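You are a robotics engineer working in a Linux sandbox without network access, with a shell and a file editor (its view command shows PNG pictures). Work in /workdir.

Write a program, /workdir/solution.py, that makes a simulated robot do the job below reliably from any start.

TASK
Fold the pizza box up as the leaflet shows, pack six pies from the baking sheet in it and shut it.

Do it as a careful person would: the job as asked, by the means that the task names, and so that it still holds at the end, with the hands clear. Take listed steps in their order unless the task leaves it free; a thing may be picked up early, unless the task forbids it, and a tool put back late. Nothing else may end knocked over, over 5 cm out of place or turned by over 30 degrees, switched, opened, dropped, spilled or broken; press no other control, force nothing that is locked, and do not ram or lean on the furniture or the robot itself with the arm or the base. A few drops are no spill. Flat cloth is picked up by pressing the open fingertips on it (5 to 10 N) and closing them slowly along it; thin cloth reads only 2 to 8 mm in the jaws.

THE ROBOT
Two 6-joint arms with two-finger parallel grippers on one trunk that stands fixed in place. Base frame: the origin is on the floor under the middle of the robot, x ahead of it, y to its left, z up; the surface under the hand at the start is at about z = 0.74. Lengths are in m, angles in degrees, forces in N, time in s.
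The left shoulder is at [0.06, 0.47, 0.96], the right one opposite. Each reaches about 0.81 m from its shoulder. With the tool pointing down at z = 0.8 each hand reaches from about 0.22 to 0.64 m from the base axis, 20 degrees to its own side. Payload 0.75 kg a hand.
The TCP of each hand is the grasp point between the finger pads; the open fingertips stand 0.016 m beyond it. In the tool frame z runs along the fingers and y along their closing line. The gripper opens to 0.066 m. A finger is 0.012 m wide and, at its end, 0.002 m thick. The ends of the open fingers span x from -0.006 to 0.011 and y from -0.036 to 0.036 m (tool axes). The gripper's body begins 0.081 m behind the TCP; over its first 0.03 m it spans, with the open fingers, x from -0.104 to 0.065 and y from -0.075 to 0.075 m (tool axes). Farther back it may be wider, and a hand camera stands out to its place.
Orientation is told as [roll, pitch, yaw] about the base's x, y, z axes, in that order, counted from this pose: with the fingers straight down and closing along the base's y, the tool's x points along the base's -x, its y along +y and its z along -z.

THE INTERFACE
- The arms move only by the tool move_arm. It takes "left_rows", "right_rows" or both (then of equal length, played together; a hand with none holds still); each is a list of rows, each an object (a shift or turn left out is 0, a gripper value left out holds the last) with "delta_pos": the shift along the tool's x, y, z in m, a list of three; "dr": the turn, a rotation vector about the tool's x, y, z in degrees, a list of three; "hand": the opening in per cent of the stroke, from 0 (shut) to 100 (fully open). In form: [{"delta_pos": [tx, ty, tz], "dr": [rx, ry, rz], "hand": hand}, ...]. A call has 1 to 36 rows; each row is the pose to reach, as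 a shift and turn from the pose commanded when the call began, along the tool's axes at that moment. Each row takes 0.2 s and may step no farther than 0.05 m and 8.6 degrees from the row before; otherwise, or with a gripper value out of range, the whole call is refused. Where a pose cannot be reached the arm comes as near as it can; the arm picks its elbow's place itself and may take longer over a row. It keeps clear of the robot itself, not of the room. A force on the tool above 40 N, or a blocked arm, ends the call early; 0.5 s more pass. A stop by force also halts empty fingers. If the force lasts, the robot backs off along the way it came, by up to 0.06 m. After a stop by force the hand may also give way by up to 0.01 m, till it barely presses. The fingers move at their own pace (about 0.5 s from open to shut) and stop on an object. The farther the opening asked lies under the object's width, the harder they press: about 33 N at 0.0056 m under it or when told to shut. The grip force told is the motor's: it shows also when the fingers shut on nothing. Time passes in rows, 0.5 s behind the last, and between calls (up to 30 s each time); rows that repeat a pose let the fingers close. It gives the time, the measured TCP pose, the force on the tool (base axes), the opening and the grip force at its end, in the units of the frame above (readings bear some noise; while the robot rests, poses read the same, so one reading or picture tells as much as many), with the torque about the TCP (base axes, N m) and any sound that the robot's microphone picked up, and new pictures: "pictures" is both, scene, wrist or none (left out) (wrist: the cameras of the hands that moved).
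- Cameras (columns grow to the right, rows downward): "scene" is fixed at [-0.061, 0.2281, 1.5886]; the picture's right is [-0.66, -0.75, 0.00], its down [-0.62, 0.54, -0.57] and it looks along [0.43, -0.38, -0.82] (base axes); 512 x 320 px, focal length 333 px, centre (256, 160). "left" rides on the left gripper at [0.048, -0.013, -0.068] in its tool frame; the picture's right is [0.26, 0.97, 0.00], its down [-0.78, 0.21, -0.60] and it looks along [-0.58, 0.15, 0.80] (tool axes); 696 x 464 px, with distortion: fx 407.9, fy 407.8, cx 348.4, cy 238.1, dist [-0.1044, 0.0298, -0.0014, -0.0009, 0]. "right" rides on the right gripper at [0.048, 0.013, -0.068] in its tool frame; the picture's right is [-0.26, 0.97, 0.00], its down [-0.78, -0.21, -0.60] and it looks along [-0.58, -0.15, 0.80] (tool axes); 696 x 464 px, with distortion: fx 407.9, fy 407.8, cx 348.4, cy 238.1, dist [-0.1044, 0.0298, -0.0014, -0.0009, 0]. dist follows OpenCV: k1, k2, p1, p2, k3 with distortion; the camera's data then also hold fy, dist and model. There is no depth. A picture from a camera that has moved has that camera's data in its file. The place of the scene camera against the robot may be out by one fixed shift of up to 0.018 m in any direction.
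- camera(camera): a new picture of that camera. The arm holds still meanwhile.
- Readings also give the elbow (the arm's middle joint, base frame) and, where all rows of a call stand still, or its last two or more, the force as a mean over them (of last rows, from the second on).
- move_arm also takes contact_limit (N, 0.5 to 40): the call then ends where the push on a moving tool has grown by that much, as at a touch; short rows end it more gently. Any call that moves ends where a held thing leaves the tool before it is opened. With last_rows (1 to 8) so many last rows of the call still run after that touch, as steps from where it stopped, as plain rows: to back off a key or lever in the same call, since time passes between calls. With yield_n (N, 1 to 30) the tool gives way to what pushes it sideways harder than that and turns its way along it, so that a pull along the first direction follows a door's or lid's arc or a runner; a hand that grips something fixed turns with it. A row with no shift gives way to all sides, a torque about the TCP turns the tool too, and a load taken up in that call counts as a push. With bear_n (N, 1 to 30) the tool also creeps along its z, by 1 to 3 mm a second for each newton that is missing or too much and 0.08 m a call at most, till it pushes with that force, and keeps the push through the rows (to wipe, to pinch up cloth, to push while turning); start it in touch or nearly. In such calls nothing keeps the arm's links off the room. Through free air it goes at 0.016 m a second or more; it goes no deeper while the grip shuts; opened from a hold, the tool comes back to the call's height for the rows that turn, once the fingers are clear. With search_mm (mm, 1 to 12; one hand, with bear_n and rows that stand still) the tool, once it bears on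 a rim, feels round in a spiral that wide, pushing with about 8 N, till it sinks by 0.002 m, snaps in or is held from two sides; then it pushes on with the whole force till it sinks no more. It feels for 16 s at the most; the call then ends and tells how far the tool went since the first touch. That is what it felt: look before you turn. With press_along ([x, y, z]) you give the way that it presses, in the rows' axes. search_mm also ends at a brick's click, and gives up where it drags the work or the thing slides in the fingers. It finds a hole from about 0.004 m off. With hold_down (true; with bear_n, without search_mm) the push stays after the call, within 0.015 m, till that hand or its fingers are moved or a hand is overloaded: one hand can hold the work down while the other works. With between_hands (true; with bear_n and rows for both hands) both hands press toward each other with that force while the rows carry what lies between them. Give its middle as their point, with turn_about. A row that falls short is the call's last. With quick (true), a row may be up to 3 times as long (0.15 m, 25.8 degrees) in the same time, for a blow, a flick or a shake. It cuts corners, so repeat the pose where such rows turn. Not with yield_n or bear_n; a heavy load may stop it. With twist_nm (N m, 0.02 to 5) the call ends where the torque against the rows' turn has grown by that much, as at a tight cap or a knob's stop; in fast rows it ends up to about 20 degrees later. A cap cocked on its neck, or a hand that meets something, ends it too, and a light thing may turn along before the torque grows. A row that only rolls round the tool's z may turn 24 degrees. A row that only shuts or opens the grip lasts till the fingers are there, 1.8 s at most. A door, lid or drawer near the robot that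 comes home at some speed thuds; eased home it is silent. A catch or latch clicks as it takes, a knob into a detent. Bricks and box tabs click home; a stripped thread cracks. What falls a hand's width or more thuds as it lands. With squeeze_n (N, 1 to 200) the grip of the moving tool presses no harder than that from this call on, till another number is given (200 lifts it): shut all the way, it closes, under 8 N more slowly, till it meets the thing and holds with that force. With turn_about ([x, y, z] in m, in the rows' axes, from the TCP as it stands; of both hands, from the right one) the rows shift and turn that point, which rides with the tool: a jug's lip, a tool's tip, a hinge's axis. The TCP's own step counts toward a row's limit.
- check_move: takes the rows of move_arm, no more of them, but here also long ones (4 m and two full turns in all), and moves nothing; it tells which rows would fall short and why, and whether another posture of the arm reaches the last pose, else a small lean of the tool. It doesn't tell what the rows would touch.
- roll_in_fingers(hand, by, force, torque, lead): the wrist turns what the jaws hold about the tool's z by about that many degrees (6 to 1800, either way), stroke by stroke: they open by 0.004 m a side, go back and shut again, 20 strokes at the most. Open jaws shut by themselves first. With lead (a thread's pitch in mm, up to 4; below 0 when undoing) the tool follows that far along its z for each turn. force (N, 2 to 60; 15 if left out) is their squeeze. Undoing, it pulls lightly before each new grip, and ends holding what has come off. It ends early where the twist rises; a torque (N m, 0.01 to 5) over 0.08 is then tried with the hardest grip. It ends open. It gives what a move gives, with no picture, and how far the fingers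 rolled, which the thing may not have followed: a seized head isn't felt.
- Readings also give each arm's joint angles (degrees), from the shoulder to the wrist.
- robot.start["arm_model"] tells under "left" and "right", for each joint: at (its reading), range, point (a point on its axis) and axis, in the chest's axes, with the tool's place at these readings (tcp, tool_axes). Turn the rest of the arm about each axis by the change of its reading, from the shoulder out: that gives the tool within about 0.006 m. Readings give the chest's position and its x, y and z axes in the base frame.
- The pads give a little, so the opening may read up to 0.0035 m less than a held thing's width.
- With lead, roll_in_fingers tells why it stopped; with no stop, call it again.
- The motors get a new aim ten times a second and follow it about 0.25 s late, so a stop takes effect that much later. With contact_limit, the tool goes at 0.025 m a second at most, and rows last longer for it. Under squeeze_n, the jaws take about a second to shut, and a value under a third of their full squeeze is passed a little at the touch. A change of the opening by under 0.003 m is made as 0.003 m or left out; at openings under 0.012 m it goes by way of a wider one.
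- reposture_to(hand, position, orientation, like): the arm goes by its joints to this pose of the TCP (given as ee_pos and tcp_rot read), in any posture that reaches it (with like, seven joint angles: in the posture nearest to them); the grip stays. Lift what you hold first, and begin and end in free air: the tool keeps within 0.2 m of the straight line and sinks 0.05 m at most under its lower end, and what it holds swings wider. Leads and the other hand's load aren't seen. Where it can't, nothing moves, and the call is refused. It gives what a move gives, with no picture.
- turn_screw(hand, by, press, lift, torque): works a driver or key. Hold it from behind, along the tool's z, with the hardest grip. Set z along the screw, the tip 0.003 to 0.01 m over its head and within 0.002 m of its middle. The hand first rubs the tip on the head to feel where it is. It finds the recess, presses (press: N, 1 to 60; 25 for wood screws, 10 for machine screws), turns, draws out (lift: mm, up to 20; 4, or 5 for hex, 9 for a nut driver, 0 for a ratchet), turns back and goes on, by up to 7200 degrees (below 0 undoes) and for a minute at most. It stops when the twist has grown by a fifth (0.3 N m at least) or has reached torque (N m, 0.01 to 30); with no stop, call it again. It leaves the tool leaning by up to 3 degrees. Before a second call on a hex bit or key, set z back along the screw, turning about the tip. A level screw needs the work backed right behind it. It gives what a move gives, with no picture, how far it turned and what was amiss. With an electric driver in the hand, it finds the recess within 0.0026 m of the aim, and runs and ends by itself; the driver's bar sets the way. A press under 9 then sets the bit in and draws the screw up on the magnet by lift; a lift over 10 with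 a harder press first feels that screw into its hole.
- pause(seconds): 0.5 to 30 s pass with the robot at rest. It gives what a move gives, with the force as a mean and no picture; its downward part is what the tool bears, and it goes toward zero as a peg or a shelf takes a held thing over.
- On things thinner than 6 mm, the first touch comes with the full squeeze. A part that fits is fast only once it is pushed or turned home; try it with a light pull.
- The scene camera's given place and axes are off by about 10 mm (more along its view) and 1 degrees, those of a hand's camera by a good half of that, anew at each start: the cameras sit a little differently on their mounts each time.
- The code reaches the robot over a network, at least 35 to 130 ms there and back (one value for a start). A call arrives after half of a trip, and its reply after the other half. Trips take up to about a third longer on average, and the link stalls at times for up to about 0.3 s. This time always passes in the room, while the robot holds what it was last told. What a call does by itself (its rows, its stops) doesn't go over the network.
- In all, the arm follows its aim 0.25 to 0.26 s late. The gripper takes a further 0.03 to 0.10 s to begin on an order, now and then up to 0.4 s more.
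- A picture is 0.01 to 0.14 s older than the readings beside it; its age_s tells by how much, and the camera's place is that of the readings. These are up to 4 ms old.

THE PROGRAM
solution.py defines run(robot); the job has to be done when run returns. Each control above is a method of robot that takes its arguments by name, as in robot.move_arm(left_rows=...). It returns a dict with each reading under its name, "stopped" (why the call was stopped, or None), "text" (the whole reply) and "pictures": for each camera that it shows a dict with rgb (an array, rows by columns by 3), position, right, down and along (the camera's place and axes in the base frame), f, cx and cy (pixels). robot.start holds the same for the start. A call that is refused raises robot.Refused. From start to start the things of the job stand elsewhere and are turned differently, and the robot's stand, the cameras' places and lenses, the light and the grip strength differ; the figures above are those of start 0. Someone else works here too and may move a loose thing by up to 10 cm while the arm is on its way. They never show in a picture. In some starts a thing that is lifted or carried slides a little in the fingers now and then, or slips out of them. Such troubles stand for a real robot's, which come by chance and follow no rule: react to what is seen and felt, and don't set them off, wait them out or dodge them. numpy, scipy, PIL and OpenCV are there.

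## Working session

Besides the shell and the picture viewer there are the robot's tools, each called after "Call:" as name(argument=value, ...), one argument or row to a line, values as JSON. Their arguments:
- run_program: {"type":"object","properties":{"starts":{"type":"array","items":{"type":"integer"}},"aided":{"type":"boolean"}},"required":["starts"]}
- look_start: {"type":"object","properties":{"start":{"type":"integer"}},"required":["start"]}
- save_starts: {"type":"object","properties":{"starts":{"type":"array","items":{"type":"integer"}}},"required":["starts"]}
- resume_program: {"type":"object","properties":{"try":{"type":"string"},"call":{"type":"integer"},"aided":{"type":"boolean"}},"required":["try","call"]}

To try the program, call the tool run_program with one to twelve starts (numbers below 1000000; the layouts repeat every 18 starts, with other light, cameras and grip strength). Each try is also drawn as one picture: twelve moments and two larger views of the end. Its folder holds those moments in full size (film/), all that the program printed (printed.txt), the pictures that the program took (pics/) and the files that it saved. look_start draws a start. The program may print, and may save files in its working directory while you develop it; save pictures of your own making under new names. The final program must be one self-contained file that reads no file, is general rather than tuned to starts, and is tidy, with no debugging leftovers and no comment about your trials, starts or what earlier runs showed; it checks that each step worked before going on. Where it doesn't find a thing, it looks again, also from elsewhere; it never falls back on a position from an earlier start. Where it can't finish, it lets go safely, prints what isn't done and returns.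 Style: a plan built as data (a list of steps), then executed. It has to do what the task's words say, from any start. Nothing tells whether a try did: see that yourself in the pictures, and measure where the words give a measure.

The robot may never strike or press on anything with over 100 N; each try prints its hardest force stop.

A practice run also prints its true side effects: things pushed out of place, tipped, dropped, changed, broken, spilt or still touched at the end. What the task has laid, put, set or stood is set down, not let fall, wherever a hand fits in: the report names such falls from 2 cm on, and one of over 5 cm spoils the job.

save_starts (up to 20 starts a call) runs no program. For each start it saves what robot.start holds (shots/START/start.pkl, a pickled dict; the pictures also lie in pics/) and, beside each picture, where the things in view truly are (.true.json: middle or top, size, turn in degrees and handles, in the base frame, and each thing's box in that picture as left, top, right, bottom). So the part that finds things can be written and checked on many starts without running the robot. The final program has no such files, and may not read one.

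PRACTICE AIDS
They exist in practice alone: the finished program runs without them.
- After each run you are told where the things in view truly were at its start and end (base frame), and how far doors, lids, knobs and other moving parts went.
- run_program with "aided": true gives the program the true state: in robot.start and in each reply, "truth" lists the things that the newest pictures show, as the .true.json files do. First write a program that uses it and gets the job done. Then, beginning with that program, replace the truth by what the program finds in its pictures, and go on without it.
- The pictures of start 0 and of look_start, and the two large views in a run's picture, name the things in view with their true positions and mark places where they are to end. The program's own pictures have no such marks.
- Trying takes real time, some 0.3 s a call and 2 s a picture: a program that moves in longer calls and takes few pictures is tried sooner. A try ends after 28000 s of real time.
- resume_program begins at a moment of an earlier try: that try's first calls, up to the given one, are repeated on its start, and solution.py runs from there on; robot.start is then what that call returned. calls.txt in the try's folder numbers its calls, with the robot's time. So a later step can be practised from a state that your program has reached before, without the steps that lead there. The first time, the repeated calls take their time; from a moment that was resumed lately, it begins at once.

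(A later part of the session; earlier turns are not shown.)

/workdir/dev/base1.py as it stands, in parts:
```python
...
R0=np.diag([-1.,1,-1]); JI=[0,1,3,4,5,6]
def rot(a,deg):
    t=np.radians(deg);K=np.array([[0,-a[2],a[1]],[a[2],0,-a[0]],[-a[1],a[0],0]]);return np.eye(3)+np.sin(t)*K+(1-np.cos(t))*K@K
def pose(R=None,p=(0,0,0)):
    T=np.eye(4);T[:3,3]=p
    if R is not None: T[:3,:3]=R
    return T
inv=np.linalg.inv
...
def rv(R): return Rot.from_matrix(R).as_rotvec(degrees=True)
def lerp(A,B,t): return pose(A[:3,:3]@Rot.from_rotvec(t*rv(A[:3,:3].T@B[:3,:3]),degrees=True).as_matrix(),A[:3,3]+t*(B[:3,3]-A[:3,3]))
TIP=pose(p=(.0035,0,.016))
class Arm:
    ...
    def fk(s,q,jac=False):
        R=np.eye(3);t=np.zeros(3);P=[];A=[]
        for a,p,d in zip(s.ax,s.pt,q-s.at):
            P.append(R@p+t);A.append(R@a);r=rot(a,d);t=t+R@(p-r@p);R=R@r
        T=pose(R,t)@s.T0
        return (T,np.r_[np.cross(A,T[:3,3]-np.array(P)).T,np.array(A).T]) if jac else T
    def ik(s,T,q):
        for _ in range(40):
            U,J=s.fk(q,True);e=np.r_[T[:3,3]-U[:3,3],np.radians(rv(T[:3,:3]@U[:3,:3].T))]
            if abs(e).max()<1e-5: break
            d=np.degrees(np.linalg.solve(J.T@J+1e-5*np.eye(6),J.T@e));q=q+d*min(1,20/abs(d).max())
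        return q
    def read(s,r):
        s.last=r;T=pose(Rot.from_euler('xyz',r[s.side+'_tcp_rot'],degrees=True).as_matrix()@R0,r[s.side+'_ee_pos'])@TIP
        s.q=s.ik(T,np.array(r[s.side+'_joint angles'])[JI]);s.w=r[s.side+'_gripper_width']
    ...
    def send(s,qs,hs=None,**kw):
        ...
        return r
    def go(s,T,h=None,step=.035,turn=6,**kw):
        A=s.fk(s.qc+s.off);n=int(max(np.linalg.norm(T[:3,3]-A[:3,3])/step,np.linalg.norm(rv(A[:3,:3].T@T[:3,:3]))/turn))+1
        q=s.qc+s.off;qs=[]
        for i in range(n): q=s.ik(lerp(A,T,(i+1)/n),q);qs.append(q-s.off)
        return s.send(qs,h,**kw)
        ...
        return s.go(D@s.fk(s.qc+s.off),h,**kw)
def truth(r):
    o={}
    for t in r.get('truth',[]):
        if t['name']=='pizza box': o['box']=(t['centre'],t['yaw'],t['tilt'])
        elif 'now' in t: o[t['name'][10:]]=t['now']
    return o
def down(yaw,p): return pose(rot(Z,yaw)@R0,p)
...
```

```bash
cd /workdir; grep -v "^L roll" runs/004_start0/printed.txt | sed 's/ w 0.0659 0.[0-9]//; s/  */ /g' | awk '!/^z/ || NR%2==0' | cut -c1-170
```

```text
 settle [0.1 2.84 4.31] [-0.13 0.75 -0.11 -0.57 0.1 0.29]
 settle [-0.86 -0.01 -1.67] [-0.28 0.57 -0.27 -0.38 0.34 0.3 ]
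 settle [-1.13 -1.12 -1.77] [-0.29 0.38 -0.42 -0.22 0.37 0.38]
 settle [-0.65 -0.65 -0.87] [-0.2 0.24 -0.41 -0.38 0.22 0.5 ]
 settle [0.77 0.26 0.33] [-0.12 0.06 -0.03 -0.47 -0.2 0.55]
z tip [ 3.41 1.19 61.73] c-t [ 2.13 -2.08 -1.7 ] lag [-0.3 0.39 -0.21 -0.37 -0.04 0.11] F [-3.0, -1.2, 1.4] 
z tip [ 9.98 1.95 60.66] c-t [ 1.55 -2.64 -0.63] lag [-0.25 0.25 -0.25 -0.52 0.35 0.27] F [-4.4, -2.8, 0.9] 
z tip [16.94 1.5 61.38] c-t [ 0.6 -1.99 -1.35] lag [-0.08 0.29 -0.13 -0.53 0.2 0.46] F [-3.8, -2.8, -0.2] 
z tip [20.33 2.23 62.29] c-t [-2.8 -2.72 -2.26] lag [ 0.11 -0.05 0.68 -0.54 -0.27 0.76] F [1.2, -0.2, 0.6] 
z tip [11.97 -0.64 57.09] c-t [-0.43 -0.05 2.94] lag [ 0.29 -0.72 0.47 -0.63 -0.28 0.98] F [5.2, 3.5, -2.5] 
z tip [ 5.11 -1.41 56.37] c-t [0.43 0.51 3.66] lag [ 0.28 -0.76 0.33 -0.59 -0.25 0.83] F [5.8, 3.3, -2.6] 
z tip [-0.35 -0.5 56.16] c-t [-0.11 -0.59 3.87] lag [ 0.19 -0.94 0.58 -0.61 -0.32 0.74] F [5.0, 3.6, -2.5] 
z tip [-5.76 -0.99 56.74] c-t [-0.69 -0.31 3.29] lag [ 0.28 -0.92 0.67 -0.61 -0.45 0.84] F [5.5, 1.4, -3.2] 
z tip [-11.59 -1.29 57.41] c-t [-0.85 -0.21 2.62] lag [ 0.32 -0.84 0.71 -0.62 -0.57 0.88] F [4.6, 3.2, -2.4] 
z tip [-15.19 -1.62 57.79] c-t [2.74 0.12 2.24] lag [-0. -0.33 -0.07 -0.55 -0.24 0.4 ] F [-0.2, -0.1, -2.6] 
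z tip [-7.35 0.17 61.79] c-t [ 0.9 -1.47 -1.76] lag [-0.01 0.43 -0.25 -0.62 0.2 0.56] F [-4.2, -1.8, -0.2] 
z tip [-2.02 0.06 61.61] c-t [ 1.56 -1.15 -1.58] lag [-0.02 0.51 -0.44 -0.63 0.31 0.55] F [-4.5, -2.5, -0.1] 
z tip [ 1.64 1.99 61.53] c-t [ 0.8 0.02 -1.5 ] lag [ 0.2 0.5 -0.45 -0.63 0.34 0.78] F [-4.4, -3.3, 0.6] 
z tip [ 3.03 8.3 60.85] c-t [-0.79 -0.3 -0.82] lag [ 0.25 0.17 -0.07 -0.53 0.22 0.78] F [-4.4, -2.1, 0.9] 
z tip [ 2.44 14.11 61.36] c-t [-0.4 -0.11 -1.33] lag [ 0.3 0.32 -0.19 -0.66 0.24 0.91] F [-4.0, -3.7, 1.6] 
z tip [ 1.61 17.79 62.46] c-t [ 0.43 -3.79 -2.43] lag [-0.22 0.25 0.22 -0.67 -0.1 0.4 ] F [-1.1, -0.9, 0.8] 
z tip [ 3.44 12.11 61.26] c-t [-1.19 -4.11 -1.23] lag [-0.16 -0.25 0.76 -0.59 -0.42 0.31] F [2.4, 2.2, 0.8] 
z tip [ 2.19 4.72 57.57] c-t [ 0.26 -2.71 2.46] lag [-0.1 -0.69 0.53 -0.63 -0.18 0.48] F [3.4, 2.7, -0.6] 
z tip [ 1.71 -1.74 55.57] c-t [ 0.93 -2.26 4.46] lag [-0.12 -1.03 0.57 -0.6 -0.23 0.42] F [4.6, 4.2, -2.6] 
z tip [ 1.61 -7.93 55.85] c-t [ 1.23 -2.05 4.18] lag [-0.14 -0.94 0.47 -0.56 -0.21 0.38] F [5.3, 2.6, -2.4] 
z tip [ 1.99 -13.41 56.53] c-t [ 1.05 -2.58 3.5 ] lag [-0.21 -0.9 0.58 -0.54 -0.34 0.29] F [5.2, 2.6, -2.3] 
z tip [ 2.65 -15.95 57.12] c-t [ 0.4 -0.04 2.91] lag [ 0.22 -0.56 0.16 -0.62 0.01 0.67] F [3.4, 1.6, -1.4] 
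z tip [ 1.12 -10.29 58.32] c-t [1.73 0.3 1.71] lag [ 0.15 -0.1 -0.29 -0.61 0.22 0.8 ] F [-1.7, -1.5, -2.0] 
z tip [ 0.96 -3.78 60.22] c-t [ 1.68 -0.21 -0.19] lag [ 0.05 0.27 -0.4 -0.54 0.26 0.56] F [-3.6, -2.2, -0.3] 
z tip [ 0.99 -0.96 62.21] c-t [ 1.55 -0.03 0.82] lag [ 0.11 0.02 -0.24 -0.59 0.12 0.66] F [-2.2, -1.4, -0.1] 
z tip [ 0.09 -0.6 64.5 ] c-t [ 2.45 -0.39 4.53] lag [ 0.01 -0.71 0. -0.63 0.02 0.59] F [-0.1, -1.0, -3.6] 
z tip [-0.68 -1.3 67.98] c-t [3.22 0.3 7.05] lag [ 0.05 -1. -0.17 -0.67 0.26 0.67] F [1.1, 0.5, -4.2] 
z tip [ 0.03 -0.76 71.46] c-t [ 2.51 -0.24 3.57] lag [-0.01 -0.59 0.04 -0.54 -0.2 0.53] F [0.8, 0.3, -2.3] 
z tip [ 2.53 0.79 71.56] c-t [ 0.01 -1.79 -2.53] lag [ 0.02 0.25 0.24 -0.59 -0.38 0.61] F [-0.8, -1.0, 0.8] 
z tip [ 4.17 1.95 67.89] c-t [-1.63 -2.94 -4.86] lag [ 0.03 0.55 0.35 -0.62 -0.29 0.63] F [-0.4, 1.2, 3.2] 
z tip [ 4.21 1.99 62.13] c-t [-1.67 -2.98 -5.1 ] lag [ 0.01 0.59 0.36 -0.61 -0.33 0.59] F [1.3, 0.5, 2.4] 
z tip [ 3.95 1.72 55.77] c-t [-1.4 -2.71 -4.74] lag [ 0.04 0.56 0.31 -0.66 -0.35 0.64] F [-0.4, -0.1, 2.5] 
z tip [ 4.07 2.56 49.42] c-t [-1.52 -3.55 -4.39] lag [-0.06 0.45 0.43 -0.64 -0.35 0.41] F [0.1, -1.4, 2.1] 
z tip [ 4.26 3.14 47.53] c-t [-1.72 -4.14 -2.5 ] lag [-0.12 0.12 0.49 -0.64 -0.08 0.34] F [-0.6, -1.0, -0.8] 
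z tip [ 1.61 1.31 47.62] c-t [ 0.93 -2.3 3.41] lag [-0.12 -0.64 0.2 -0.63 0.25 0.32] F [1.3, 1.3, -2.6] 
z tip [-0.13 0.15 50.8 ] c-t [ 2.67 -1.14 6.23] lag [-0.14 -1. 0.05 -0.59 0.26 0.29] F [1.7, 1.3, -4.9] 
 settle [3.25 4.35 6.46] [-0.11 0.74 0.54 -0.52 -0.49 0.16]
 settle [-0.72 1.51 -0.81] [-0.22 0.56 0.65 -0.94 -0.49 0.52]
 settle [-0.48 -0.57 -1.81] [-0.2 0.36 0.48 -0.89 -0.13 0.83]
 settle [-0.58 -0.77 -1.91] [-0.17 0.17 0.26 -0.85 0.28 1.06]
 settle [-1.58 -2.56 -1.81] [-0.14 -0.01 0.04 -0.34 0.2 -0.09]
 settle [-2.26 -1.59 -1.31] [-0.13 -0.16 -0.09 -0.33 -0.1 0.25]
p tip [-0.71 -0.77 8.79] c-t [2.99 0.44 0.01] lag [-0.07 0.12 -0.24 -0.39 -0.33 0.29] F [-1.5, -1.6, 0.2] 
p tip [1.31 0.72 8.89] c-t [ 0.97 -1.06 -2.59] lag [-0.1 0.48 -0.16 -0.35 -0.2 0.14] F [-3.6, -2.1, 2.7] 
p tip [1.12 0.9 6.91] c-t [ 1.14 -1.24 -3.1 ] lag [-0.14 0.57 -0.17 -0.34 -0.27 0.08] F [-2.7, -2.2, 2.5] 
p tip [1.75 0.89 4.03] c-t [ 0.51 -1.24 -2.73] lag [-0.09 0.45 -0.05 -0.33 -0.27 0.12] F [-2.2, -2.0, 3.1] 
p tip [1.85 0.99 3.93] c-t [ 0.4 -1.35 -5.13] lag [-0.1 0.82 -0.02 -0.33 -0.66 0.12] F [-5.5, -3.2, 10.9] 
p tip [1.96 0.99 3.83] c-t [ 0.29 -1.35 -7.53] lag [-0.09 1.19 -0.01 -0.34 -1.04 0.23] F [-7.0, -4.4, 20.8] 
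p tip [2.07 1. 3.83] c-t [ 0.17 -1.36 -10.03] lag [-0.08 1.57 -0.01 -0.34 -1.43 0.34] F [-9.6, -6.3, 26.5] 
p tip [2.19 1.12 3.83] c-t [ 0.04 -1.49 -12.53] lag [-0.04 1.98 -0.04 -0.48 -1.75 0.7 ] F [-9.1, -6.1, 32.6] 
STOP stopped in row 1 (right hand): the force on the tool passed its limit at 42 N (the readings are from after the stop); the commanded pose is now the measured one
p tip [1.69 1.64 4.03] c-t [0. 0. 0.] lag [0. 0. 0. 0. 0. 0.] F [0.9, 0.2, 3.5] 
p tip [1.81 1.74 4.03] c-t [-0.13 -0.1 -2.5 ] lag [-0.03 0.41 -0.04 0.09 -0.29 -0.11] F [-2.2, -2.2, 8.3] 
p tip [1.94 1.76 4.04] c-t [-0.26 -0.13 -5. ] lag [ 0.02 0.82 -0.07 -0.04 -0.61 0.25] F [-3.8, -2.0, 13.8] 
p tip [2.04 1.77 4.04] c-t [-0.37 -0.14 -7.5 ] lag [ 0.03 1.2 -0.06 -0.04 -1. 0.26] F [-5.8, -4.4, 19.6] 
p tip [2.03 1.87 4.04] c-t [-0.37 -0.24 -5. ] lag [ 0.02 0.8 -0.03 -0.04 -0.63 0.25] F [-3.4, -2.8, 17.2] 
p tip [2.03 1.87 4.04] c-t [-0.38 -0.25 -2.5 ] lag [ 0.02 0.4 -0.02 -0.05 -0.24 0.25] F [-2.5, -1.9, 11.7] 
p tip [1.93 1.86 4.04] c-t [-0.29 -0.25 -0. ] lag [ 0.01 0.02 -0.04 -0.05 0.16 0.25] F [-1.1, -1.1, 4.4] 
p tip [1.83 1.86 4.13] c-t [-0.19 -0.25 2.4 ] lag [ 0. -0.35 -0.06 -0.05 0.54 0.14] F [0.4, 0.0, -0.5] 
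p tip [-0.11 0.27 4.23] c-t [1.74 1.33 4.81] lag [ 0.05 -0.69 -0.13 -0.08 0.38 0.11] F [1.3, 0.7, -3.1] 
p tip [-0.15 0.26 5.02] c-t [1.78 1.33 6.51] lag [ 0.03 -1.01 -0.02 -0.04 0.45 0.06] F [2.7, 2.3, -5.1] 
p tip [-0.08 0.22 8.4 ] c-t [1.69 1.37 5.63] lag [ 0.1 -0.85 -0.07 -0.19 0.39 0.17] F [2.7, 1.8, -4.3] 
p tip [ 0.14 0.04 10.48] c-t [1.48 1.54 6.05] lag [ 0.11 -0.88 -0.13 -0.12 0.57 0.13] F [2.7, 2.2, -4.7] 
p tip [-0.97 -0.59 12.57] c-t [2.58 2.17 6.47] lag [ 0.1 -0.95 -0.12 -0.12 0.27 0.12] F [1.9, 0.3, -4.9] 
p tip [-0.24 -0.23 15.45] c-t [1.84 1.81 6.09] lag [ 0.11 -0.88 -0.14 -0.1 0.44 0.12] F [2.6, 1.3, -5.1] 
p tip [-0.08 -0.09 18.82] c-t [1.67 1.66 5.21] lag [ 0.11 -0.77 -0.09 -0.12 0.28 0.15] F [3.2, 2.2, -4.4] 
p tip [-0.07 -0.18 21.01] c-t [1.66 1.74 5.53] lag [ 0.1 -0.77 -0.18 -0.05 0.46 0.08] F [2.4, 1.3, -5.3] 
 settle [ 0.87 -2.92 1.54] [ 0.3 0.31 -0.25 0.18 0.06 -0.14]
 settle [-1.13 1.03 -0.14] [ 0.19 0.4 -0.47 0.03 0.21 -0.2 ]
 settle [-1.13 1.23 -0.24] [ 0.05 0.46 -0.66 -0.11 0.35 -0.19]
 settle [ 0.55 1.49 -0.14] [-0.1 0.18 -0.13 -0.07 -0.05 -0.1 ]
 settle [ 1.9 0.61 -0.24] [-0.09 -0.11 0.42 -0.06 -0.23 -0.13]
 settle [-0.79 -0.41 -2.44] [-0.07 -0.41 0.43 -0.07 -0.19 -0.15]
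L down tip [129.06 -0.63 2.76] c-t [ -2.34 -0.42 -11.59] lag [ 0.09 1.25 0.26 -0.03 -1.17 0.04] F [-3.5, -1.4, 19.9] {'box': ([0.368, -0.277, 0.741], 178.0, 0), 'left sid
L squeeze tip [129.06 -0.24 2.57] c-t [ -2.34 -0.82 -11.39] lag [ 0.05 1.2 0.31 -0.03 -1.17 0.09] F [-6.0, -2.8, 20.2] w 0.063 3.7 {'box': ([0.37, -0.277, 0.741], 178.0, 
L open tip [135.82 0.43 20.44] c-t [-11.44 -1.48 -12.89] lag [ 0.48 0.96 1.06 0.2 -0.24 0.33] F [1.9, -0.6, 9.3] w 0.0644 0.0 {'box': ([0.379, -0.275, 0.741], 178.0, 0), 
L up tip [122.01 -4.21 93.67] c-t [ 2.37 3.16 13.88] lag [ 0.18 -1.49 -0.58 0.82 0.92 -0.76] F [0.7, -0.8, -4.3] {'box': ([0.377, -0.276, 0.742], 178.0, 0), 'left side': 
```

```bash
cd /workdir
cat > dev/hy.py <<'EOF'
from base1 import *
L=pickle.load(open('runs/004_start0/log.pkl','rb'))[:82]
qc=np.array([l[0] for l in L]);q=np.array([l[1] for l in L]);lag=qc-q;dq=np.diff(q,axis=0,prepend=q[:1]);dc=np.diff(qc,axis=0,prepend=qc[:1])
for j in range(6):
    for sg in (1,-1):
        m=(sg*dq[:,j]>.12)&(abs(dq[:,j])<2);print(j,sg,m.sum(),lag[m,j].mean().round(2),lag[m,j].std().round(2),end=' | ')
    print()
W=np.full((900,1400,3),255,np.uint8)
for j in range(6):
    for a,c in ((qc,(0,0,255)),(q,(0,0,0))):
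        v=a[5:78,j]-q[5:78,j].mean();pts=np.c_[np.arange(len(v))*19+10,75+150*j-v*25].astype(np.int32);cv2.polylines(W,[pts],False,c,1,cv2.LINE_AA)
        for p in pts: cv2.circle(W,tuple(p.tolist()),2,c,-1)
cv2.imwrite('pics/a.png',W)
EOF
python3 dev/hy.py
```

```text
0 1 22 0.2 0.1 | 0 -1 23 -0.12 0.09 | 
1 1 23 0.47 0.13 | 1 -1 18 -0.91 0.09 | 
2 1 26 0.53 0.13 | 2 -1 25 -0.24 0.15 | 
3 1 3 -0.47 0.07 | 3 -1 3 -0.54 0.25 | 
4 1 28 0.19 0.12 | 4 -1 33 -0.28 0.17 | 
5 1 27 0.68 0.26 | 5 -1 23 0.41 0.11 | 
```

View /workdir/pics/a.png

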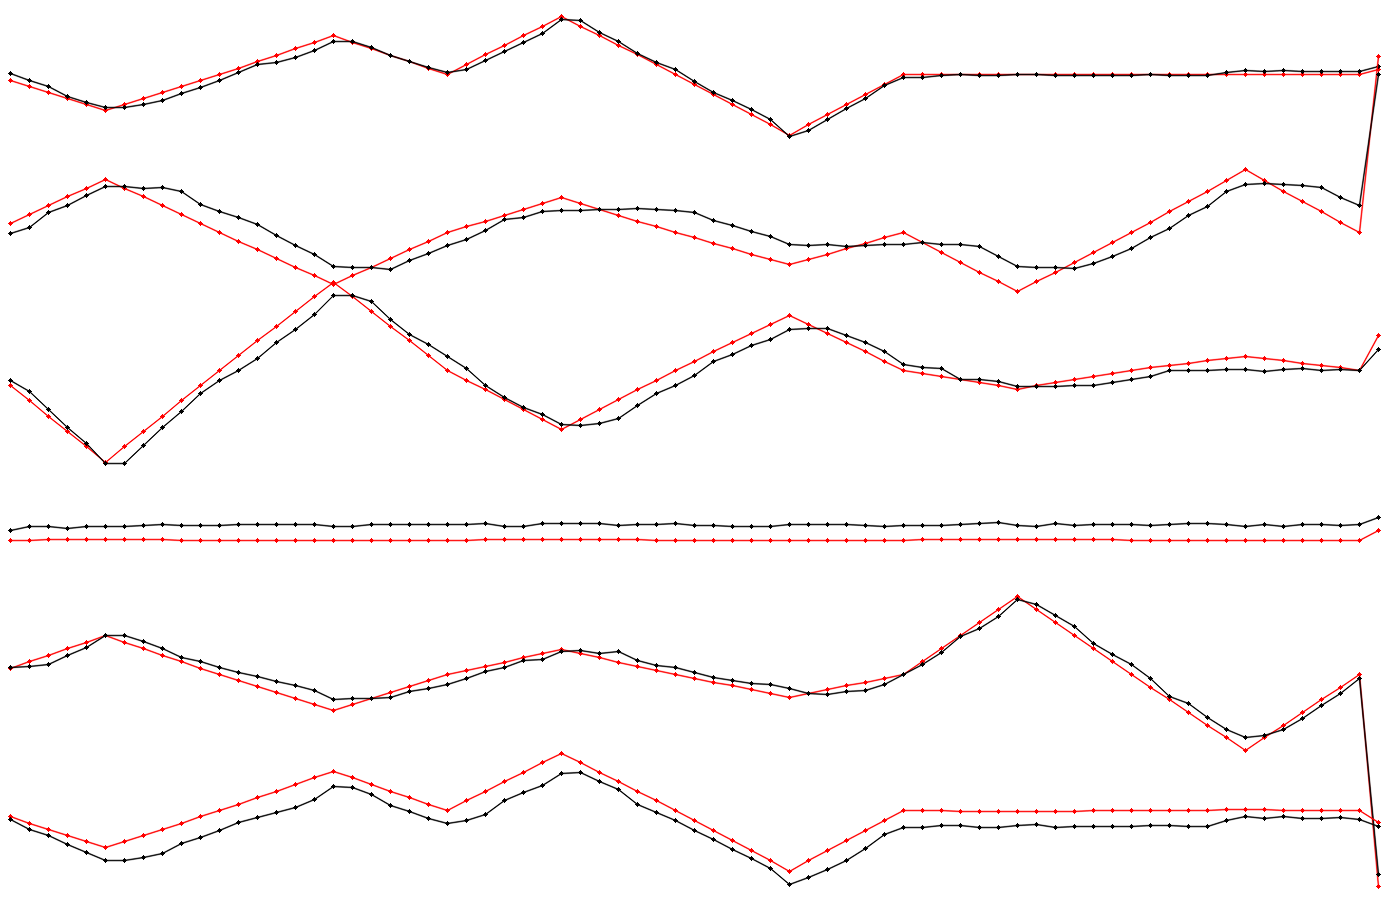

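```bash
cd /workdir; cat > dev/hy2.py <<'EOF'
from base1 import *
class Rb: start=pickle.load(open('shots/0/start.pkl','rb'))
A=Arm(Rb,'right',Rb.start)
L=pickle.load(open('runs/004_start0/log.pkl','rb'))
k=[i for i,l in enumerate(L) if l[2]['stopped']][0]
for S in (L[5:k],L[k+1:]):
  lag=np.array([l[0]-l[1] for l in S]);tau=[]
  for qc,q,r in S:
    T,J=A.fk(q,True);F=np.array(r['right_force']);M=np.array(r['right_moment'])+np.cross((T@inv(TIP))[:3,3]-T[:3,3],F);tau.append(J.T@np.r_[F,M])
  tau=np.array(tau)
  for j in range(6):
    p=np.polyfit(lag[:,j],tau[:,j],1);print(j,p,np.corrcoef(lag[:,j],tau[:,j])[0,1].round(2),tau[:,j].std().round(2))
print(L[10][2]['text'])
EOF
python3 dev/hy2.py
```

```text
0 [-0.15  0.01] -0.12 0.19
1 [-1.44 -0.19] -0.67 1.43
2 [-3.01  0.49] -0.88 1.2
3 [0.11 0.06] 0.14 0.09
4 [-0.59  0.01] -0.25 0.87
5 [-0.04  0.01] -0.3 0.03
0 [-1.48  0.1 ] -0.76 0.42
1 [-3.56 -1.91] -0.89 3.24
2 [-2.7  -0.54] -0.83 1.21
3 [-0.16  0.  ] -0.28 0.13
4 [-1.26  0.18] -0.71 1.09
5 [-0.1  -0.03] -0.71 0.05
t: 11.5
left_ee_pos: [0.321, 0.1469, 1.0503]
left_tcp_rot: [0.7, 0.5, -0.2]
left_force: [-0.3, 0.9, -1.4]
left_moment: [-0.12, 0.01, -0.01]
left_gripper_width: 0.0659
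left_grip_force: 0.0
left_joint angles: [51.1, 11.6, 0.0, 76.9, 0.0, 92.4, 50.8]
left_elbow: [0.1339, 0.3782, 1.2421]
right_ee_pos: [0.3895, -0.2727, 0.8175]
right_tcp_rot: [-0.3, 1.2, 90.7]
right_force: [-4.1, -1.8, 1.2]
right_moment: [0.11, -0.2, 0.04]
right_gripper_width: 0.0659
right_grip_force: 0.0
right_joint angles: [31.6, 20.9, 0.0, 111.3, -1.6, 48.1, -58.1]
right_elbow: [0.1989, -0.3852, 1.2191]
right joints allow a turn about the tool's z of: [230.0, -110.0]
chest position: [0.0001, 0.0, 0.9599]
chest axes: [[1.0, 0.0, 0.0], [0.0, 1.0, 0.0], [0.0, 0.0, 1.0]]
```

```bash
cd /workdir; python3 - <<'EOF'
s=open('dev/base1.py').read()
i=s.index("    def go(s,T");j=s.index("def truth")
s=s[:i]+'''    def sync(s,T):
        U=s.fk(s.ik(T,s.q))@inv(TIP)
        r=s.robot.reposture_to(hand=s.side,position=U[:3,3].tolist(),orientation=Rot.from_matrix(U[:3,:3]@R0).as_euler('xyz',degrees=True).tolist())
        s.read(r);s.qc=s.ik(T,s.q);s.qd=s.q.copy();print('sync lag',s.qc-s.q);s.dir=np.zeros(6)
        s.bias=np.zeros(6);s.band=np.array([.16,.7,.4,.12,.25,.14]);s.P=np.array([np.diag([.3**2,(.3*b)**2]) for b in s.band])
    @property
    def goal(s): return s.fk(s.qd+s.off)
    def follow(s,Ts,h=None,press=0.,free=True,step=.03,turn=6,**kw):
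        if free: s.qd=s.q.copy()
        A=s.goal;q0=s.q.copy();qs=[];hs=[];H=h if isinstance(h,list) else [h]*len(Ts)
        P=press if isinstance(press,list) else [press]*len(Ts)
        for T,h,pr in zip(Ts,H,P):
            n=int(max(np.linalg.norm(T[:3,3]-A[:3,3])/step,np.linalg.norm(rv(A[:3,:3].T@T[:3,:3]))/turn))+1
            for i in range(n):
                U=lerp(A,T,(i+1)/n);q=s.ik(U,s.qd+s.off)-s.off
                s.dir=np.clip(s.dir+(q-s.qd)/.06,-1,1);s.qd=q
                if pr: q=s.ik(pose(p=-Z*pr)@U,q+s.off)-s.off
                qs.append(q+s.bias+s.band*s.dir);hs.append(h)
            A=T
        r=s.send(qs,hs,**kw)
        if free and not r['stopped'] and not P[-1]:
            for j in range(6):
                far=min(abs(s.qd[j]-q0[j]),20)
                s.P[j]+=np.diag([.03**2+.0006*far,.0002*far*s.band[j]])
                if abs(s.dir[j])==1:
                    Hh=np.array([1,s.dir[j]]);K=s.P[j]@Hh/(Hh@s.P[j]@Hh+(.06+.02*far)**2);e=s.qd[j]-s.q[j]
                    s.bias[j]+=K[0]*e;s.band[j]=max(s.band[j]+K[1]*e,.05);s.P[j]-=np.outer(K,Hh@s.P[j])
        return r
    def move(s,T,h=None,tol=.0012,n=5,**kw):
        es=[]
        for i in range(n):
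            s.follow([T],h,**kw);e=s.T[:3,3]-T[:3,3];a=np.linalg.norm(rv(s.T[:3,:3].T@T[:3,:3]));es.append((round(float(np.linalg.norm(e))*1000,1),round(float(a),1)))
            if np.linalg.norm(e)<tol and a<tol*400: break
        if len(es)>1: print('  move',es)
'''+s[j:]
open('dev/base2.py','w').write(s)
EOF
cat dev/base2.py > solution.py; cat >> solution.py <<'EOF'
import time
def run(robot):
    t0=time.time()
    A=Arm(robot,'right',robot.start);A.off=np.array([-0.54,-0.48,0.61,1.76,-0.82,1.05])
    B=pose(rot(Z,-1.92),(.3683,-.277,.74))
    def show(tag):
        r=A.last;T=inv(B)@A.T;a=T@[0,A.w/2,0,1];b=T@[0,-A.w/2,0,1];t=truth(r)
        print(tag,'tips',a[[0,2]]*1000,b[[0,2]]*1000,'F',r['right_force'][2],'w',A.w,r['right_grip_force'],t['box'][0],t.get('left side'))
    A.sync(B@down(45,(0,0,.15)))
    def at(tilt,p,w,outer):  # pose with one tip at p; tilt>0: outer up
        return B@pose(p=p)@pose(rot(Y,-tilt))@down(90,(-w/2 if outer else w/2,0,0))
    w=.066
    A.move(at(-8,(.16,0,.03),w,1),w,tol=.003)
    A.move(at(-8,(.16,0,.008),w,1),step=.008);show('hover')
    A.follow([at(-8,(.16,0,.0),w,1)],press=.002,step=.003,pictures='wrist');show('down')
    A.follow([at(-8,(.149,0,.001),w,1)],press=.001,step=.003,free=False,pictures='wrist');show('push')
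    for t in (-5,-3):
        A.follow([at(t,(.149,0,.001),w,1)],press=.002,free=False);show('roll')
    p=(at(-2.6,(.149,0,.001),w,1)@[0,w/2,0,1]);p=(inv(B)@p)[:3];p[2]=.004
    A.follow([at(-1.8,p,w,0)],press=.004,free=False);show('inner')
    A.follow([at(-1.8,p,w,0)]*2,.060,press=.004,free=False,pictures='wrist');show('close')
    for t in (0,2,5,9,14,20):
        A.follow([at(t,p+[.003,0,0],.060,0)],press=.004,free=False,turn=2,pictures='wrist' if t in (5,20) else 'none');show('lift')
    for t,w in ((25,.054),(30,.051),(35,.045),(40,.04)):
        A.follow([at(t,p+[.003,0,0],w,0)],w,press=.004,free=False,turn=2,squeeze_n=6,pictures='wrist');show('lift')
    A.follow([at(t,p+[.003,0,0],.066,0)],.066,press=.001,free=False);show('open')
    A.follow([pose(p=Z*.1)@A.T],pictures='both');show('up')
    robot.pause(seconds=10);A.follow([A.T]);show('later')
    print(A.bias,A.band,time.time()-t0)
EOF
```

```text
(no output)
```

Call:
run_program(
  starts=[0],
  aided=true,
)

```text
start 0: the program ran to its end; ended at 40 s after 29 calls; force stops 0; side effects: none; picture: runs/005_start0/film.png
truly, at the start (base frame, m): pizza box middle [0.368, -0.277, 0.741], turned 178.0 degrees; pie middle [0.316, 0.184, 0.755], turned -74.0 degrees; pizza box inside top [0.368, -0.279, 0.743], turned 178.0 degrees; pie middle [0.413, 0.118, 0.755], turned 138.0 degrees; pie middle [0.479, 0.215, 0.755], turned -148.0 degrees; pie middle [0.331, 0.102, 0.755], turned 175.0 degrees; pie middle [0.494, 0.134, 0.755], turned 101.0 degrees; pie middle [0.397, 0.2, 0.755], turned -111.0 degrees; baking sheet middle [0.405, 0.159, 0.744], turned 101.0 degrees; pizza box front wall middle [0.373, -0.145, 0.741], turned to -0.0 degrees (shut 90.0, open 0.0);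 pizza box wall top middle [0.374, -0.116, 0.741], turned to -0.0 degrees (shut 90.0, open 0.0); pizza box right front ear middle [0.246, -0.14, 0.741], turned to -0.0 degrees (shut 90.0, open 0.0); pizza box inner wall middle [0.375, -0.088, 0.741], turned to 0.0 degrees (shut 90.0, open 0.0); pizza box right side middle [0.241, -0.273, 0.741], turned to 0.0 degrees (shut 90.0, open 0.0); pizza box left front ear middle [0.5, -0.149, 0.741], turned to -0.0 degrees (shut 90.0, open 0.0); pizza box left side middle [0.495, -0.281, 0.741], turned to 0.0 degrees (shut 90.0, open 0.0)
truly, at the end (base frame, m): pizza box middle [0.361, -0.277, 0.742], turned 178.0 degrees; pie middle [0.316, 0.184, 0.755], turned -74.0 degrees; pizza box inside top [0.361, -0.279, 0.743], turned 178.0 degrees; pie middle [0.413, 0.118, 0.755], turned 138.0 degrees; pie middle [0.479, 0.215, 0.755], turned -148.0 degrees; pie middle [0.331, 0.102, 0.755], turned 175.0 degrees; pie middle [0.494, 0.134, 0.755], turned 101.0 degrees; pie middle [0.397, 0.2, 0.755], turned -111.0 degrees; pizza box left side middle [0.488, -0.281, 0.742], turned to 0.1 degrees (shut 90.0, open 0.0); pizza box left front ear middle [0.492, -0.148, 0.742], turned to 0.0 degrees (shut 90.0, open 0.0); pizza box front wall middle [0.365, -0.145, 0.742], turned to 0.0 degrees (shut 90.0, open 0.0); pizza box back wall middle [0.358, -0.409, 0.741], turned to -0.0 degrees (shut 90.0, open 0.0); pizza box wall top middle [0.366, -0.116, 0.742], turned to -0.0 degrees (shut 90.0, open 0.0); pizza box inner wall middle [0.366, -0.088, 0.742], turned to -0.0 degrees (shut 90.0, open 0.0); pizza box right side middle [0.234, -0.274, 0.742], turned to 0.0 degrees (shut 90.0, open 0.0); pizza box left lid wing middle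 [0.471, -0.543, 0.742], turned to 0.0 degrees (shut 90.0, open 0.0)
truly, parts that move: pizza box front wall turns from 90 (shut) to 0 (open) degrees: -0 at the start, -0 to -0 on the way, 0 at the end; pizza box wall top turns from 90 (shut) to 0 (open) degrees: -0 at the start, -0 to -0 on the way, -0 at the end; pizza box right front ear turns from 90 (shut) to 0 (open) degrees: -0 at the start, -0 to -0 on the way, -0 at the end; pizza box inner wall turns from 90 (shut) to 0 (open) degrees: 0 at the start, 0 to 0 on the way, -0 at the end; pizza box right side turns from 90 (shut) to 0 (open) degrees: 0 at the start, 0 to 0 on the way, 0 at the end; pizza box left front ear turns from 90 (shut) to 0 (open) degrees: -0 at the start, -0 to -0 on the way, 0 at the end; pizza box left side turns from 90 (shut) to 0 (open) degrees: 0 at the start, 0 to 0.1 on the way, 0.1 at the end; pizza box back wall turns from 90 (shut) to 0 (open) degrees: -0 at the start, -0 to -0 on the way, -0 at the end
sync lag [ 0.01 -1.48  0.03  0.14 -0.26 -0.24]
  move [(11.3, 1.6), (10.6, 1.0), (1.0, 0.3)]
  move [(3.4, 0.5), (1.8, 0.2), (2.4, 0.2), (2.8, 0.4), (2.5, 0.3)]
hover tips [94.33 14.83] [159.55   5.41] F 2.6 w 0.0659 0.0 [0.368, -0.277, 0.741] 0.0
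down tips [96.66 10.29] [161.97   1.55] F 5.9 w 0.0659 0.0 [0.368, -0.277, 0.741] 0.0
push tips [86.62 10.58] [151.91   1.62] F -3.6 w 0.0659 0.1 [0.367, -0.277, 0.742] -0.0
roll tips [84.95  6.88] [150.62   1.33] F -3.2 w 0.0659 0.0 [0.366, -0.277, 0.742] -0.0
roll tips [84.65  4.83] [150.46   1.47] F -2.8 w 0.0659 0.1 [0.366, -0.277, 0.742] -0.0
inner tips [84.63  4.16] [150.5    2.29] F -0.6 w 0.0659 0.1 [0.366, -0.277, 0.741] 0.0
close tips [88.42  4.08] [148.51   2.78] F -2.7 w 0.0601 0.2 [0.364, -0.277, 0.742] 0.1
lift tips [88.2   4.11] [148.     4.69] F -1.9 w 0.0598 0.0 [0.364, -0.277, 0.741] 0.1
lift tips [87.95  4.27] [148.     6.73] F -3.1 w 0.0601 0.2 [0.364, -0.277, 0.741] 0.1
lift tips [88.02  4.22] [147.88   9.61] F -2.0 w 0.0601 0.1 [0.364, -0.277, 0.741] 0.1
lift tips [88.22  4.39] [147.61  13.6 ] F -2.3 w 0.0601 0.2 [0.364, -0.277, 0.741] 0.1
lift tips [88.52  4.35] [146.75  19.25] F -0.3 w 0.0601 0.0 [0.364, -0.277, 0.741] 0.1
lift tips [88.35  4.81] [144.67  25.78] F -1.8 w 0.0601 0.0 [0.364, -0.277, 0.741] 0.1
lift tips [88.83  5.05] [137.6   28.23] F -3.5 w 0.054 0.0 [0.364, -0.277, 0.741] 0.1
lift tips [89.75  5.13] [133.56  30.84] F -2.4 w 0.0508 0.1 [0.364, -0.277, 0.741] 0.1
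lift tips [88.28  5.27] [124.93  31.38] F -0.9 w 0.045 0.0 [0.364, -0.277, 0.742] 0.1
lift tips [89.67  5.12] [120.61  31.56] F 4.2 w 0.0407 0.0 [0.364, -0.277, 0.741] 0.1
open tips [85.74  4.96] [136.12  47.44] F -3.5 w 0.0659 0.1 [0.361, -0.277, 0.742] 0.1
up tips [ 87.16 109.05] [137.09 152.06] F -3.8 w 0.0659 0.0 [0.361, -0.277, 0.742] 0.1
later tips [ 90.26 116.43] [139.52 160.2 ] F -3.1 w 0.0659 0.0 [0.361, -0.277, 0.742] 0.1
[ 0.04 -0.89 -0.25  0.1  -0.07 -0.13] [0.15 0.64 0.23 0.1  0.24 0.1 ] 49.21985054016113
```

```bash
cd /workdir; sed 's/  */ /g' $(ls -d runs/* | tail -1)/printed.txt | head -22
```

```text
sync lag [ 0.01 -1.48 0.03 0.14 -0.26 -0.24]
 move [(11.3, 1.6), (10.6, 1.0), (1.0, 0.3)]
 move [(3.4, 0.5), (1.8, 0.2), (2.4, 0.2), (2.8, 0.4), (2.5, 0.3)]
hover tips [94.33 14.83] [159.55 5.41] F 2.6 w 0.0659 0.0 [0.368, -0.277, 0.741] 0.0
down tips [96.66 10.29] [161.97 1.55] F 5.9 w 0.0659 0.0 [0.368, -0.277, 0.741] 0.0
push tips [86.62 10.58] [151.91 1.62] F -3.6 w 0.0659 0.1 [0.367, -0.277, 0.742] -0.0
roll tips [84.95 6.88] [150.62 1.33] F -3.2 w 0.0659 0.0 [0.366, -0.277, 0.742] -0.0
roll tips [84.65 4.83] [150.46 1.47] F -2.8 w 0.0659 0.1 [0.366, -0.277, 0.742] -0.0
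inner tips [84.63 4.16] [150.5 2.29] F -0.6 w 0.0659 0.1 [0.366, -0.277, 0.741] 0.0
close tips [88.42 4.08] [148.51 2.78] F -2.7 w 0.0601 0.2 [0.364, -0.277, 0.742] 0.1
lift tips [88.2 4.11] [148. 4.69] F -1.9 w 0.0598 0.0 [0.364, -0.277, 0.741] 0.1
lift tips [87.95 4.27] [148. 6.73] F -3.1 w 0.0601 0.2 [0.364, -0.277, 0.741] 0.1
lift tips [88.02 4.22] [147.88 9.61] F -2.0 w 0.0601 0.1 [0.364, -0.277, 0.741] 0.1
lift tips [88.22 4.39] [147.61 13.6 ] F -2.3 w 0.0601 0.2 [0.364, -0.277, 0.741] 0.1
lift tips [88.52 4.35] [146.75 19.25] F -0.3 w 0.0601 0.0 [0.364, -0.277, 0.741] 0.1
lift tips [88.35 4.81] [144.67 25.78] F -1.8 w 0.0601 0.0 [0.364, -0.277, 0.741] 0.1
lift tips [88.83 5.05] [137.6 28.23] F -3.5 w 0.054 0.0 [0.364, -0.277, 0.741] 0.1
lift tips [89.75 5.13] [133.56 30.84] F -2.4 w 0.0508 0.1 [0.364, -0.277, 0.741] 0.1
lift tips [88.28 5.27] [124.93 31.38] F -0.9 w 0.045 0.0 [0.364, -0.277, 0.742] 0.1
lift tips [89.67 5.12] [120.61 31.56] F 4.2 w 0.0407 0.0 [0.364, -0.277, 0.741] 0.1
open tips [85.74 4.96] [136.12 47.44] F -3.5 w 0.0659 0.1 [0.361, -0.277, 0.742] 0.1
up tips [ 87.16 109.05] [137.09 152.06] F -3.8 w 0.0659 0.0 [0.361, -0.277, 0.742] 0.1
```

```bash
cd /workdir; cat dev/base2.py > solution.py; cat >> solution.py <<'EOF'
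import time
def run(robot):
    t0=time.time()
    A=Arm(robot,'right',robot.start);A.off=np.array([-0.54,-0.48,0.61,1.76,-0.82,1.05])
    B=pose(rot(Z,-1.92),(.3683,-.277,.7412))
    def show(tag):
        r=A.last;T=inv(B)@A.T;a=T@[0,A.w/2,0,1];b=T@[0,-A.w/2,0,1];t=truth(r)
        print(tag,'tips',(a[[0,2]]*1000).round(1),(b[[0,2]]*1000).round(1),'F',r['right_force'][2],'w',A.w,r['right_grip_force'],t['box'][0],t.get('left side'))
    A.sync(B@down(45,(0,0,.15)))
    def at(tilt,p,w,outer):  # pose with one tip at p; tilt>0: outer up
        return B@pose(p=p)@pose(rot(Y,-tilt))@down(90,(-w/2 if outer else w/2,0,0))
    w=.066
    A.move(at(-6,(.16,0,.03),w,1),w,tol=.003)
    A.move(at(-6,(.16,0,.008),w,1),step=.008,tol=.003);show('hover')
    A.follow([at(-6,(.16,0,.0),w,1)],press=.003,step=.003);show('down')
    A.follow([at(-6,(.149,0,.0),w,1)],press=.003,step=.003,free=False);show('push')
    p=[.0835,0,.003]
    A.follow([at(-3,p,w,0)],press=.006,free=False);show('inner')
    A.follow([at(-2.2,p,w,0)],press=.007,free=False);show('inner')
    p[0]+=.003
    A.follow([at(-2.2,p,.06,0)]*2,.060,press=.007,free=False,pictures='wrist');show('close')
    for t in (0,2,5,9,14,20):
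        A.follow([at(t,p,.060,0)],press=.007,free=False,turn=2,pictures='wrist' if t in (5,20) else 'none');show('lift')
    for t,w in ((25,.054),(30,.051),(35,.045),(40,.04)):
        A.follow([at(t,p,w,0)],w,press=.007,free=False,turn=2,squeeze_n=8,pictures='wrist');show('lift')
    A.follow([at(t,p,.066,0)],.066,press=.001,free=False);show('open')
    A.follow([pose(p=Z*.1)@A.T],pictures='both');show('up')
    robot.pause(seconds=10);A.follow([A.T]);show('later')
EOF
```

```text
(no output)
```

Call:
run_program(
  starts=[0],
  aided=true,
)

```text
start 0: the program ran to its end; ended at 38 s after 25 calls; force stops 0; side effects: none; picture: runs/006_start0/film.png
truly, at the start (base frame, m): pizza box middle [0.368, -0.277, 0.741], turned 178.0 degrees; pie middle [0.316, 0.184, 0.755], turned -74.0 degrees; pizza box inside top [0.368, -0.279, 0.743], turned 178.0 degrees; pie middle [0.413, 0.118, 0.755], turned 138.0 degrees; pie middle [0.479, 0.215, 0.755], turned -148.0 degrees; pie middle [0.331, 0.102, 0.755], turned 175.0 degrees; pie middle [0.494, 0.134, 0.755], turned 101.0 degrees; pie middle [0.397, 0.2, 0.755], turned -111.0 degrees; baking sheet middle [0.405, 0.159, 0.744], turned 101.0 degrees; pizza box front wall middle [0.373, -0.145, 0.741], turned to -0.0 degrees (shut 90.0, open 0.0); pizza box wall top middle [0.374, -0.116, 0.741], turned to -0.0 degrees (shut 90.0, open 0.0); pizza box right front ear middle [0.246, -0.14, 0.741], turned to -0.0 degrees (shut 90.0, open 0.0); pizza box inner wall middle [0.375, -0.088, 0.741], turned to 0.0 degrees (shut 90.0, open 0.0); pizza box right side middle [0.241, -0.273, 0.741], turned to 0.0 degrees (shut 90.0, open 0.0); pizza box left front ear middle [0.5, -0.149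, 0.741], turned to -0.0 degrees (shut 90.0, open 0.0); pizza box left side middle [0.495, -0.281, 0.741], turned to 0.0 degrees (shut 90.0, open 0.0)
truly, at the end (base frame, m): pizza box middle [0.364, -0.278, 0.742], turned 179.0 degrees; pie middle [0.316, 0.184, 0.755], turned -74.0 degrees; pizza box inside top [0.364, -0.28, 0.743], turned 179.0 degrees; pie middle [0.413, 0.118, 0.755], turned 138.0 degrees; pie middle [0.479, 0.215, 0.755], turned -148.0 degrees; pie middle [0.331, 0.102, 0.755], turned 175.0 degrees; pie middle [0.494, 0.134, 0.755], turned 101.0 degrees; pie middle [0.397, 0.2, 0.755], turned -111.0 degrees; pizza box left side middle [0.491, -0.281, 0.742], turned to 1.3 degrees (shut 90.0, open 0.0); pizza box left front ear middle [0.494, -0.149, 0.742], turned to 0.0 degrees (shut 90.0, open 0.0); pizza box front wall middle [0.367, -0.146, 0.742], turned to 0.0 degrees (shut 90.0, open 0.0); pizza box back wall middle [0.361, -0.411, 0.741], turned to -0.0 degrees (shut 90.0, open 0.0); pizza box wall top middle [0.367, -0.117, 0.742], turned to -0.0 degrees (shut 90.0, open 0.0); pizza box inner wall middle [0.368, -0.089, 0.742], turned to -0.0 degrees (shut 90.0, open 0.0); pizza box right side middle [0.237, -0.276, 0.742], turned to 0.0 degrees (shut 90.0, open 0.0); pizza box left lid wing middle [0.476, -0.544, 0.742], turned to 0.0 degrees (shut 90.0, open 0.0)
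truly, parts that move: pizza box front wall turns from 90 (shut) to 0 (open) degrees: -0 at the start, -0 to -0 on the way, 0 at the end; pizza box wall top turns from 90 (shut) to 0 (open) degrees: -0 at the start, -0 to -0 on the way, -0 at the end; pizza box right front ear turns from 90 (shut) to 0 (open) degrees: -0 at the start, -0 to -0 on the way, -0 at the end; pizza box inner wall turns from 90 (shut) to 0 (open) degrees: 0 at the start, 0 to 0 on the way, -0 at the end; pizza box right side turns from 90 (shut) to 0 (open) degrees: 0 at the start, 0 to 0 on the way, 0 at the end; pizza box left front ear turns from 90 (shut) to 0 (open) degrees: -0 at the start, -0 to -0 on the way, 0 at the end; pizza box left side turns from 90 (shut) to 0 (open) degrees: 0 at the start, 0 to 1.5 on the way, 1.3 at the end; pizza box back wall turns from 90 (shut) to 0 (open) degrees: -0 at the start, -0 to -0 on the way, -0 at the end
sync lag [ 0.02 -1.44 -0.05  0.14 -0.22 -0.23]
  move [(11.2, 1.4), (10.0, 1.3), (1.6, 0.2)]
  move [(5.1, 0.5), (1.1, 0.3)]
hover tips [94.6 14. ] [160.1   6.9] F -4.1 w 0.0659 0.1 [0.368, -0.277, 0.741] 0.0
down tips [94.9  7.2] [160.4   0.3] F 9.1 w 0.0659 0.0 [0.368, -0.277, 0.741] 0.0
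push tips [87.1  6.6] [152.7   0.2] F -2.2 w 0.0659 0.0 [0.368, -0.277, 0.741] -0.0
inner tips [87.3  2.6] [153.1  -0.1] F 3.6 w 0.0659 0.0 [0.368, -0.277, 0.741] 0.0
inner tips [87.3  2.5] [153.2   0.5] F 4.2 w 0.0659 0.0 [0.368, -0.277, 0.741] 0.0
close tips [90.2  2.9] [151.    1.3] F 2.9 w 0.0608 2.8 [0.366, -0.277, 0.741] 0.1
lift tips [90.   2.8] [150.5   3.5] F 1.7 w 0.0605 1.9 [0.366, -0.277, 0.741] 1.5
lift tips [89.9  3. ] [149.9   5.6] F 1.7 w 0.0601 0.2 [0.366, -0.277, 0.741] 1.3
lift tips [90.2  3. ] [150.    8.7] F 3.3 w 0.0601 0.7 [0.366, -0.277, 0.741] 1.3
lift tips [90.  3.] [149.3  12.7] F 1.4 w 0.0601 0.4 [0.366, -0.277, 0.741] 1.3
lift tips [89.9  3.1] [148.   18.3] F 4.0 w 0.0601 0.6 [0.366, -0.277, 0.741] 1.3
lift tips [90.1  3.5] [146.3  24.7] F 2.2 w 0.0601 0.1 [0.366, -0.277, 0.741] 1.3
lift tips [92.1  3.3] [140.7  26.9] F 1.4 w 0.054 0.1 [0.367, -0.277, 0.741] 1.3
lift tips [92.2  3.5] [135.8  29.7] F -1.0 w 0.0508 0.1 [0.367, -0.277, 0.741] 1.3
lift tips [90.9  4. ] [126.8  29.9] F 2.1 w 0.0443 0.0 [0.367, -0.277, 0.741] 1.3
lift tips [91.9  3.4] [122.3  29.8] F 13.4 w 0.0403 0.1 [0.367, -0.277, 0.741] 1.3
open tips [88.   5.6] [138.3  48.1] F -4.6 w 0.0659 0.2 [0.364, -0.278, 0.742] 1.3
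up tips [ 90.5 109. ] [140.5 152. ] F -4.3 w 0.0659 0.0 [0.364, -0.278, 0.742] 1.3
later tips [ 90.8 113.2] [140.8 156.2] F -4.3 w 0.0659 0.0 [0.364, -0.278, 0.742] 1.3
```

```bash
cd /workdir; cat dev/base2.py > solution.py; cat >> solution.py <<'EOF'
import time
def run(robot):
    t0=time.time()
    A=Arm(robot,'right',robot.start);A.off=np.array([-0.54,-0.48,0.61,1.76,-0.82,1.05])
    B=pose(rot(Z,-1.92),(.3683,-.277,.7412))
    def show(tag):
        r=A.last;T=inv(B)@A.T;a=T@[0,A.w/2,0,1];b=T@[0,-A.w/2,0,1];t=truth(r)
        print(tag,'tips',(a[[0,2]]*1000).round(1),(b[[0,2]]*1000).round(1),'F',r['right_force'][2],'w',A.w,r['right_grip_force'],t['box'][0],t.get('left side'))
    A.sync(B@down(45,(0,0,.15)))
    def at(tilt,p,w,outer):  # pose with one tip at p; tilt>0: outer up
        return B@pose(p=p)@pose(rot(Y,-tilt))@down(90,(-w/2 if outer else w/2,0,0))
    w=.066
    A.move(at(-6,(.16,0,.03),w,1),w,tol=.003)
    A.move(at(-6,(.16,0,.008),w,1),step=.008,tol=.003);show('hover')
    A.follow([at(-6,(.16,0,.0),w,1)],press=.003,step=.003);show('down')
    A.follow([at(-6,(.149,0,.0),w,1)],press=.003,step=.003,free=False);show('push')
    p=[.0835,0,.003]
    A.follow([at(-3,p,w,0)],press=.006,free=False);show('inner')
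    dn=lambda:(A.fk(A.qc)[:3,:3].T@-Z).tolist()
    r=A.follow([at(-2.2,p,w,0)]*5,press=.007,free=False,bear_n=15,press_along=dn(),hold_down=True);show('inner');print([l for l in r['text'].split('\n') if not l.startswith(('left_','right_','chest'))])
    p[0]+=.003
    Ts=[at(-2.2,p,.06,0)]*6+[at(t,p,.06,0) for t in np.arange(-1.5,12,1)]
    r=A.follow(Ts,.060,press=.007,free=False,bear_n=15,press_along=dn(),hold_down=True,pictures='wrist');show('close');print([l for l in r['text'].split('\n') if not l.startswith(('left_','right_','chest'))])
    for t,w in ((16,.06),(20,.057),(25,.054),(30,.051),(35,.045),(40,.04)):
        A.follow([at(t,p,w,0)],w,press=.007,free=False,turn=1,squeeze_n=8,pictures='wrist',bear_n=15,press_along=dn(),hold_down=True);show('lift')
    A.follow([at(t,p,.066,0)],.066,press=.001,free=False);show('open')
    A.follow([pose(p=Z*.1)@A.T],pictures='both');show('up')
    robot.pause(seconds=10);A.follow([A.T]);show('later')
EOF
```

```text
(no output)
```

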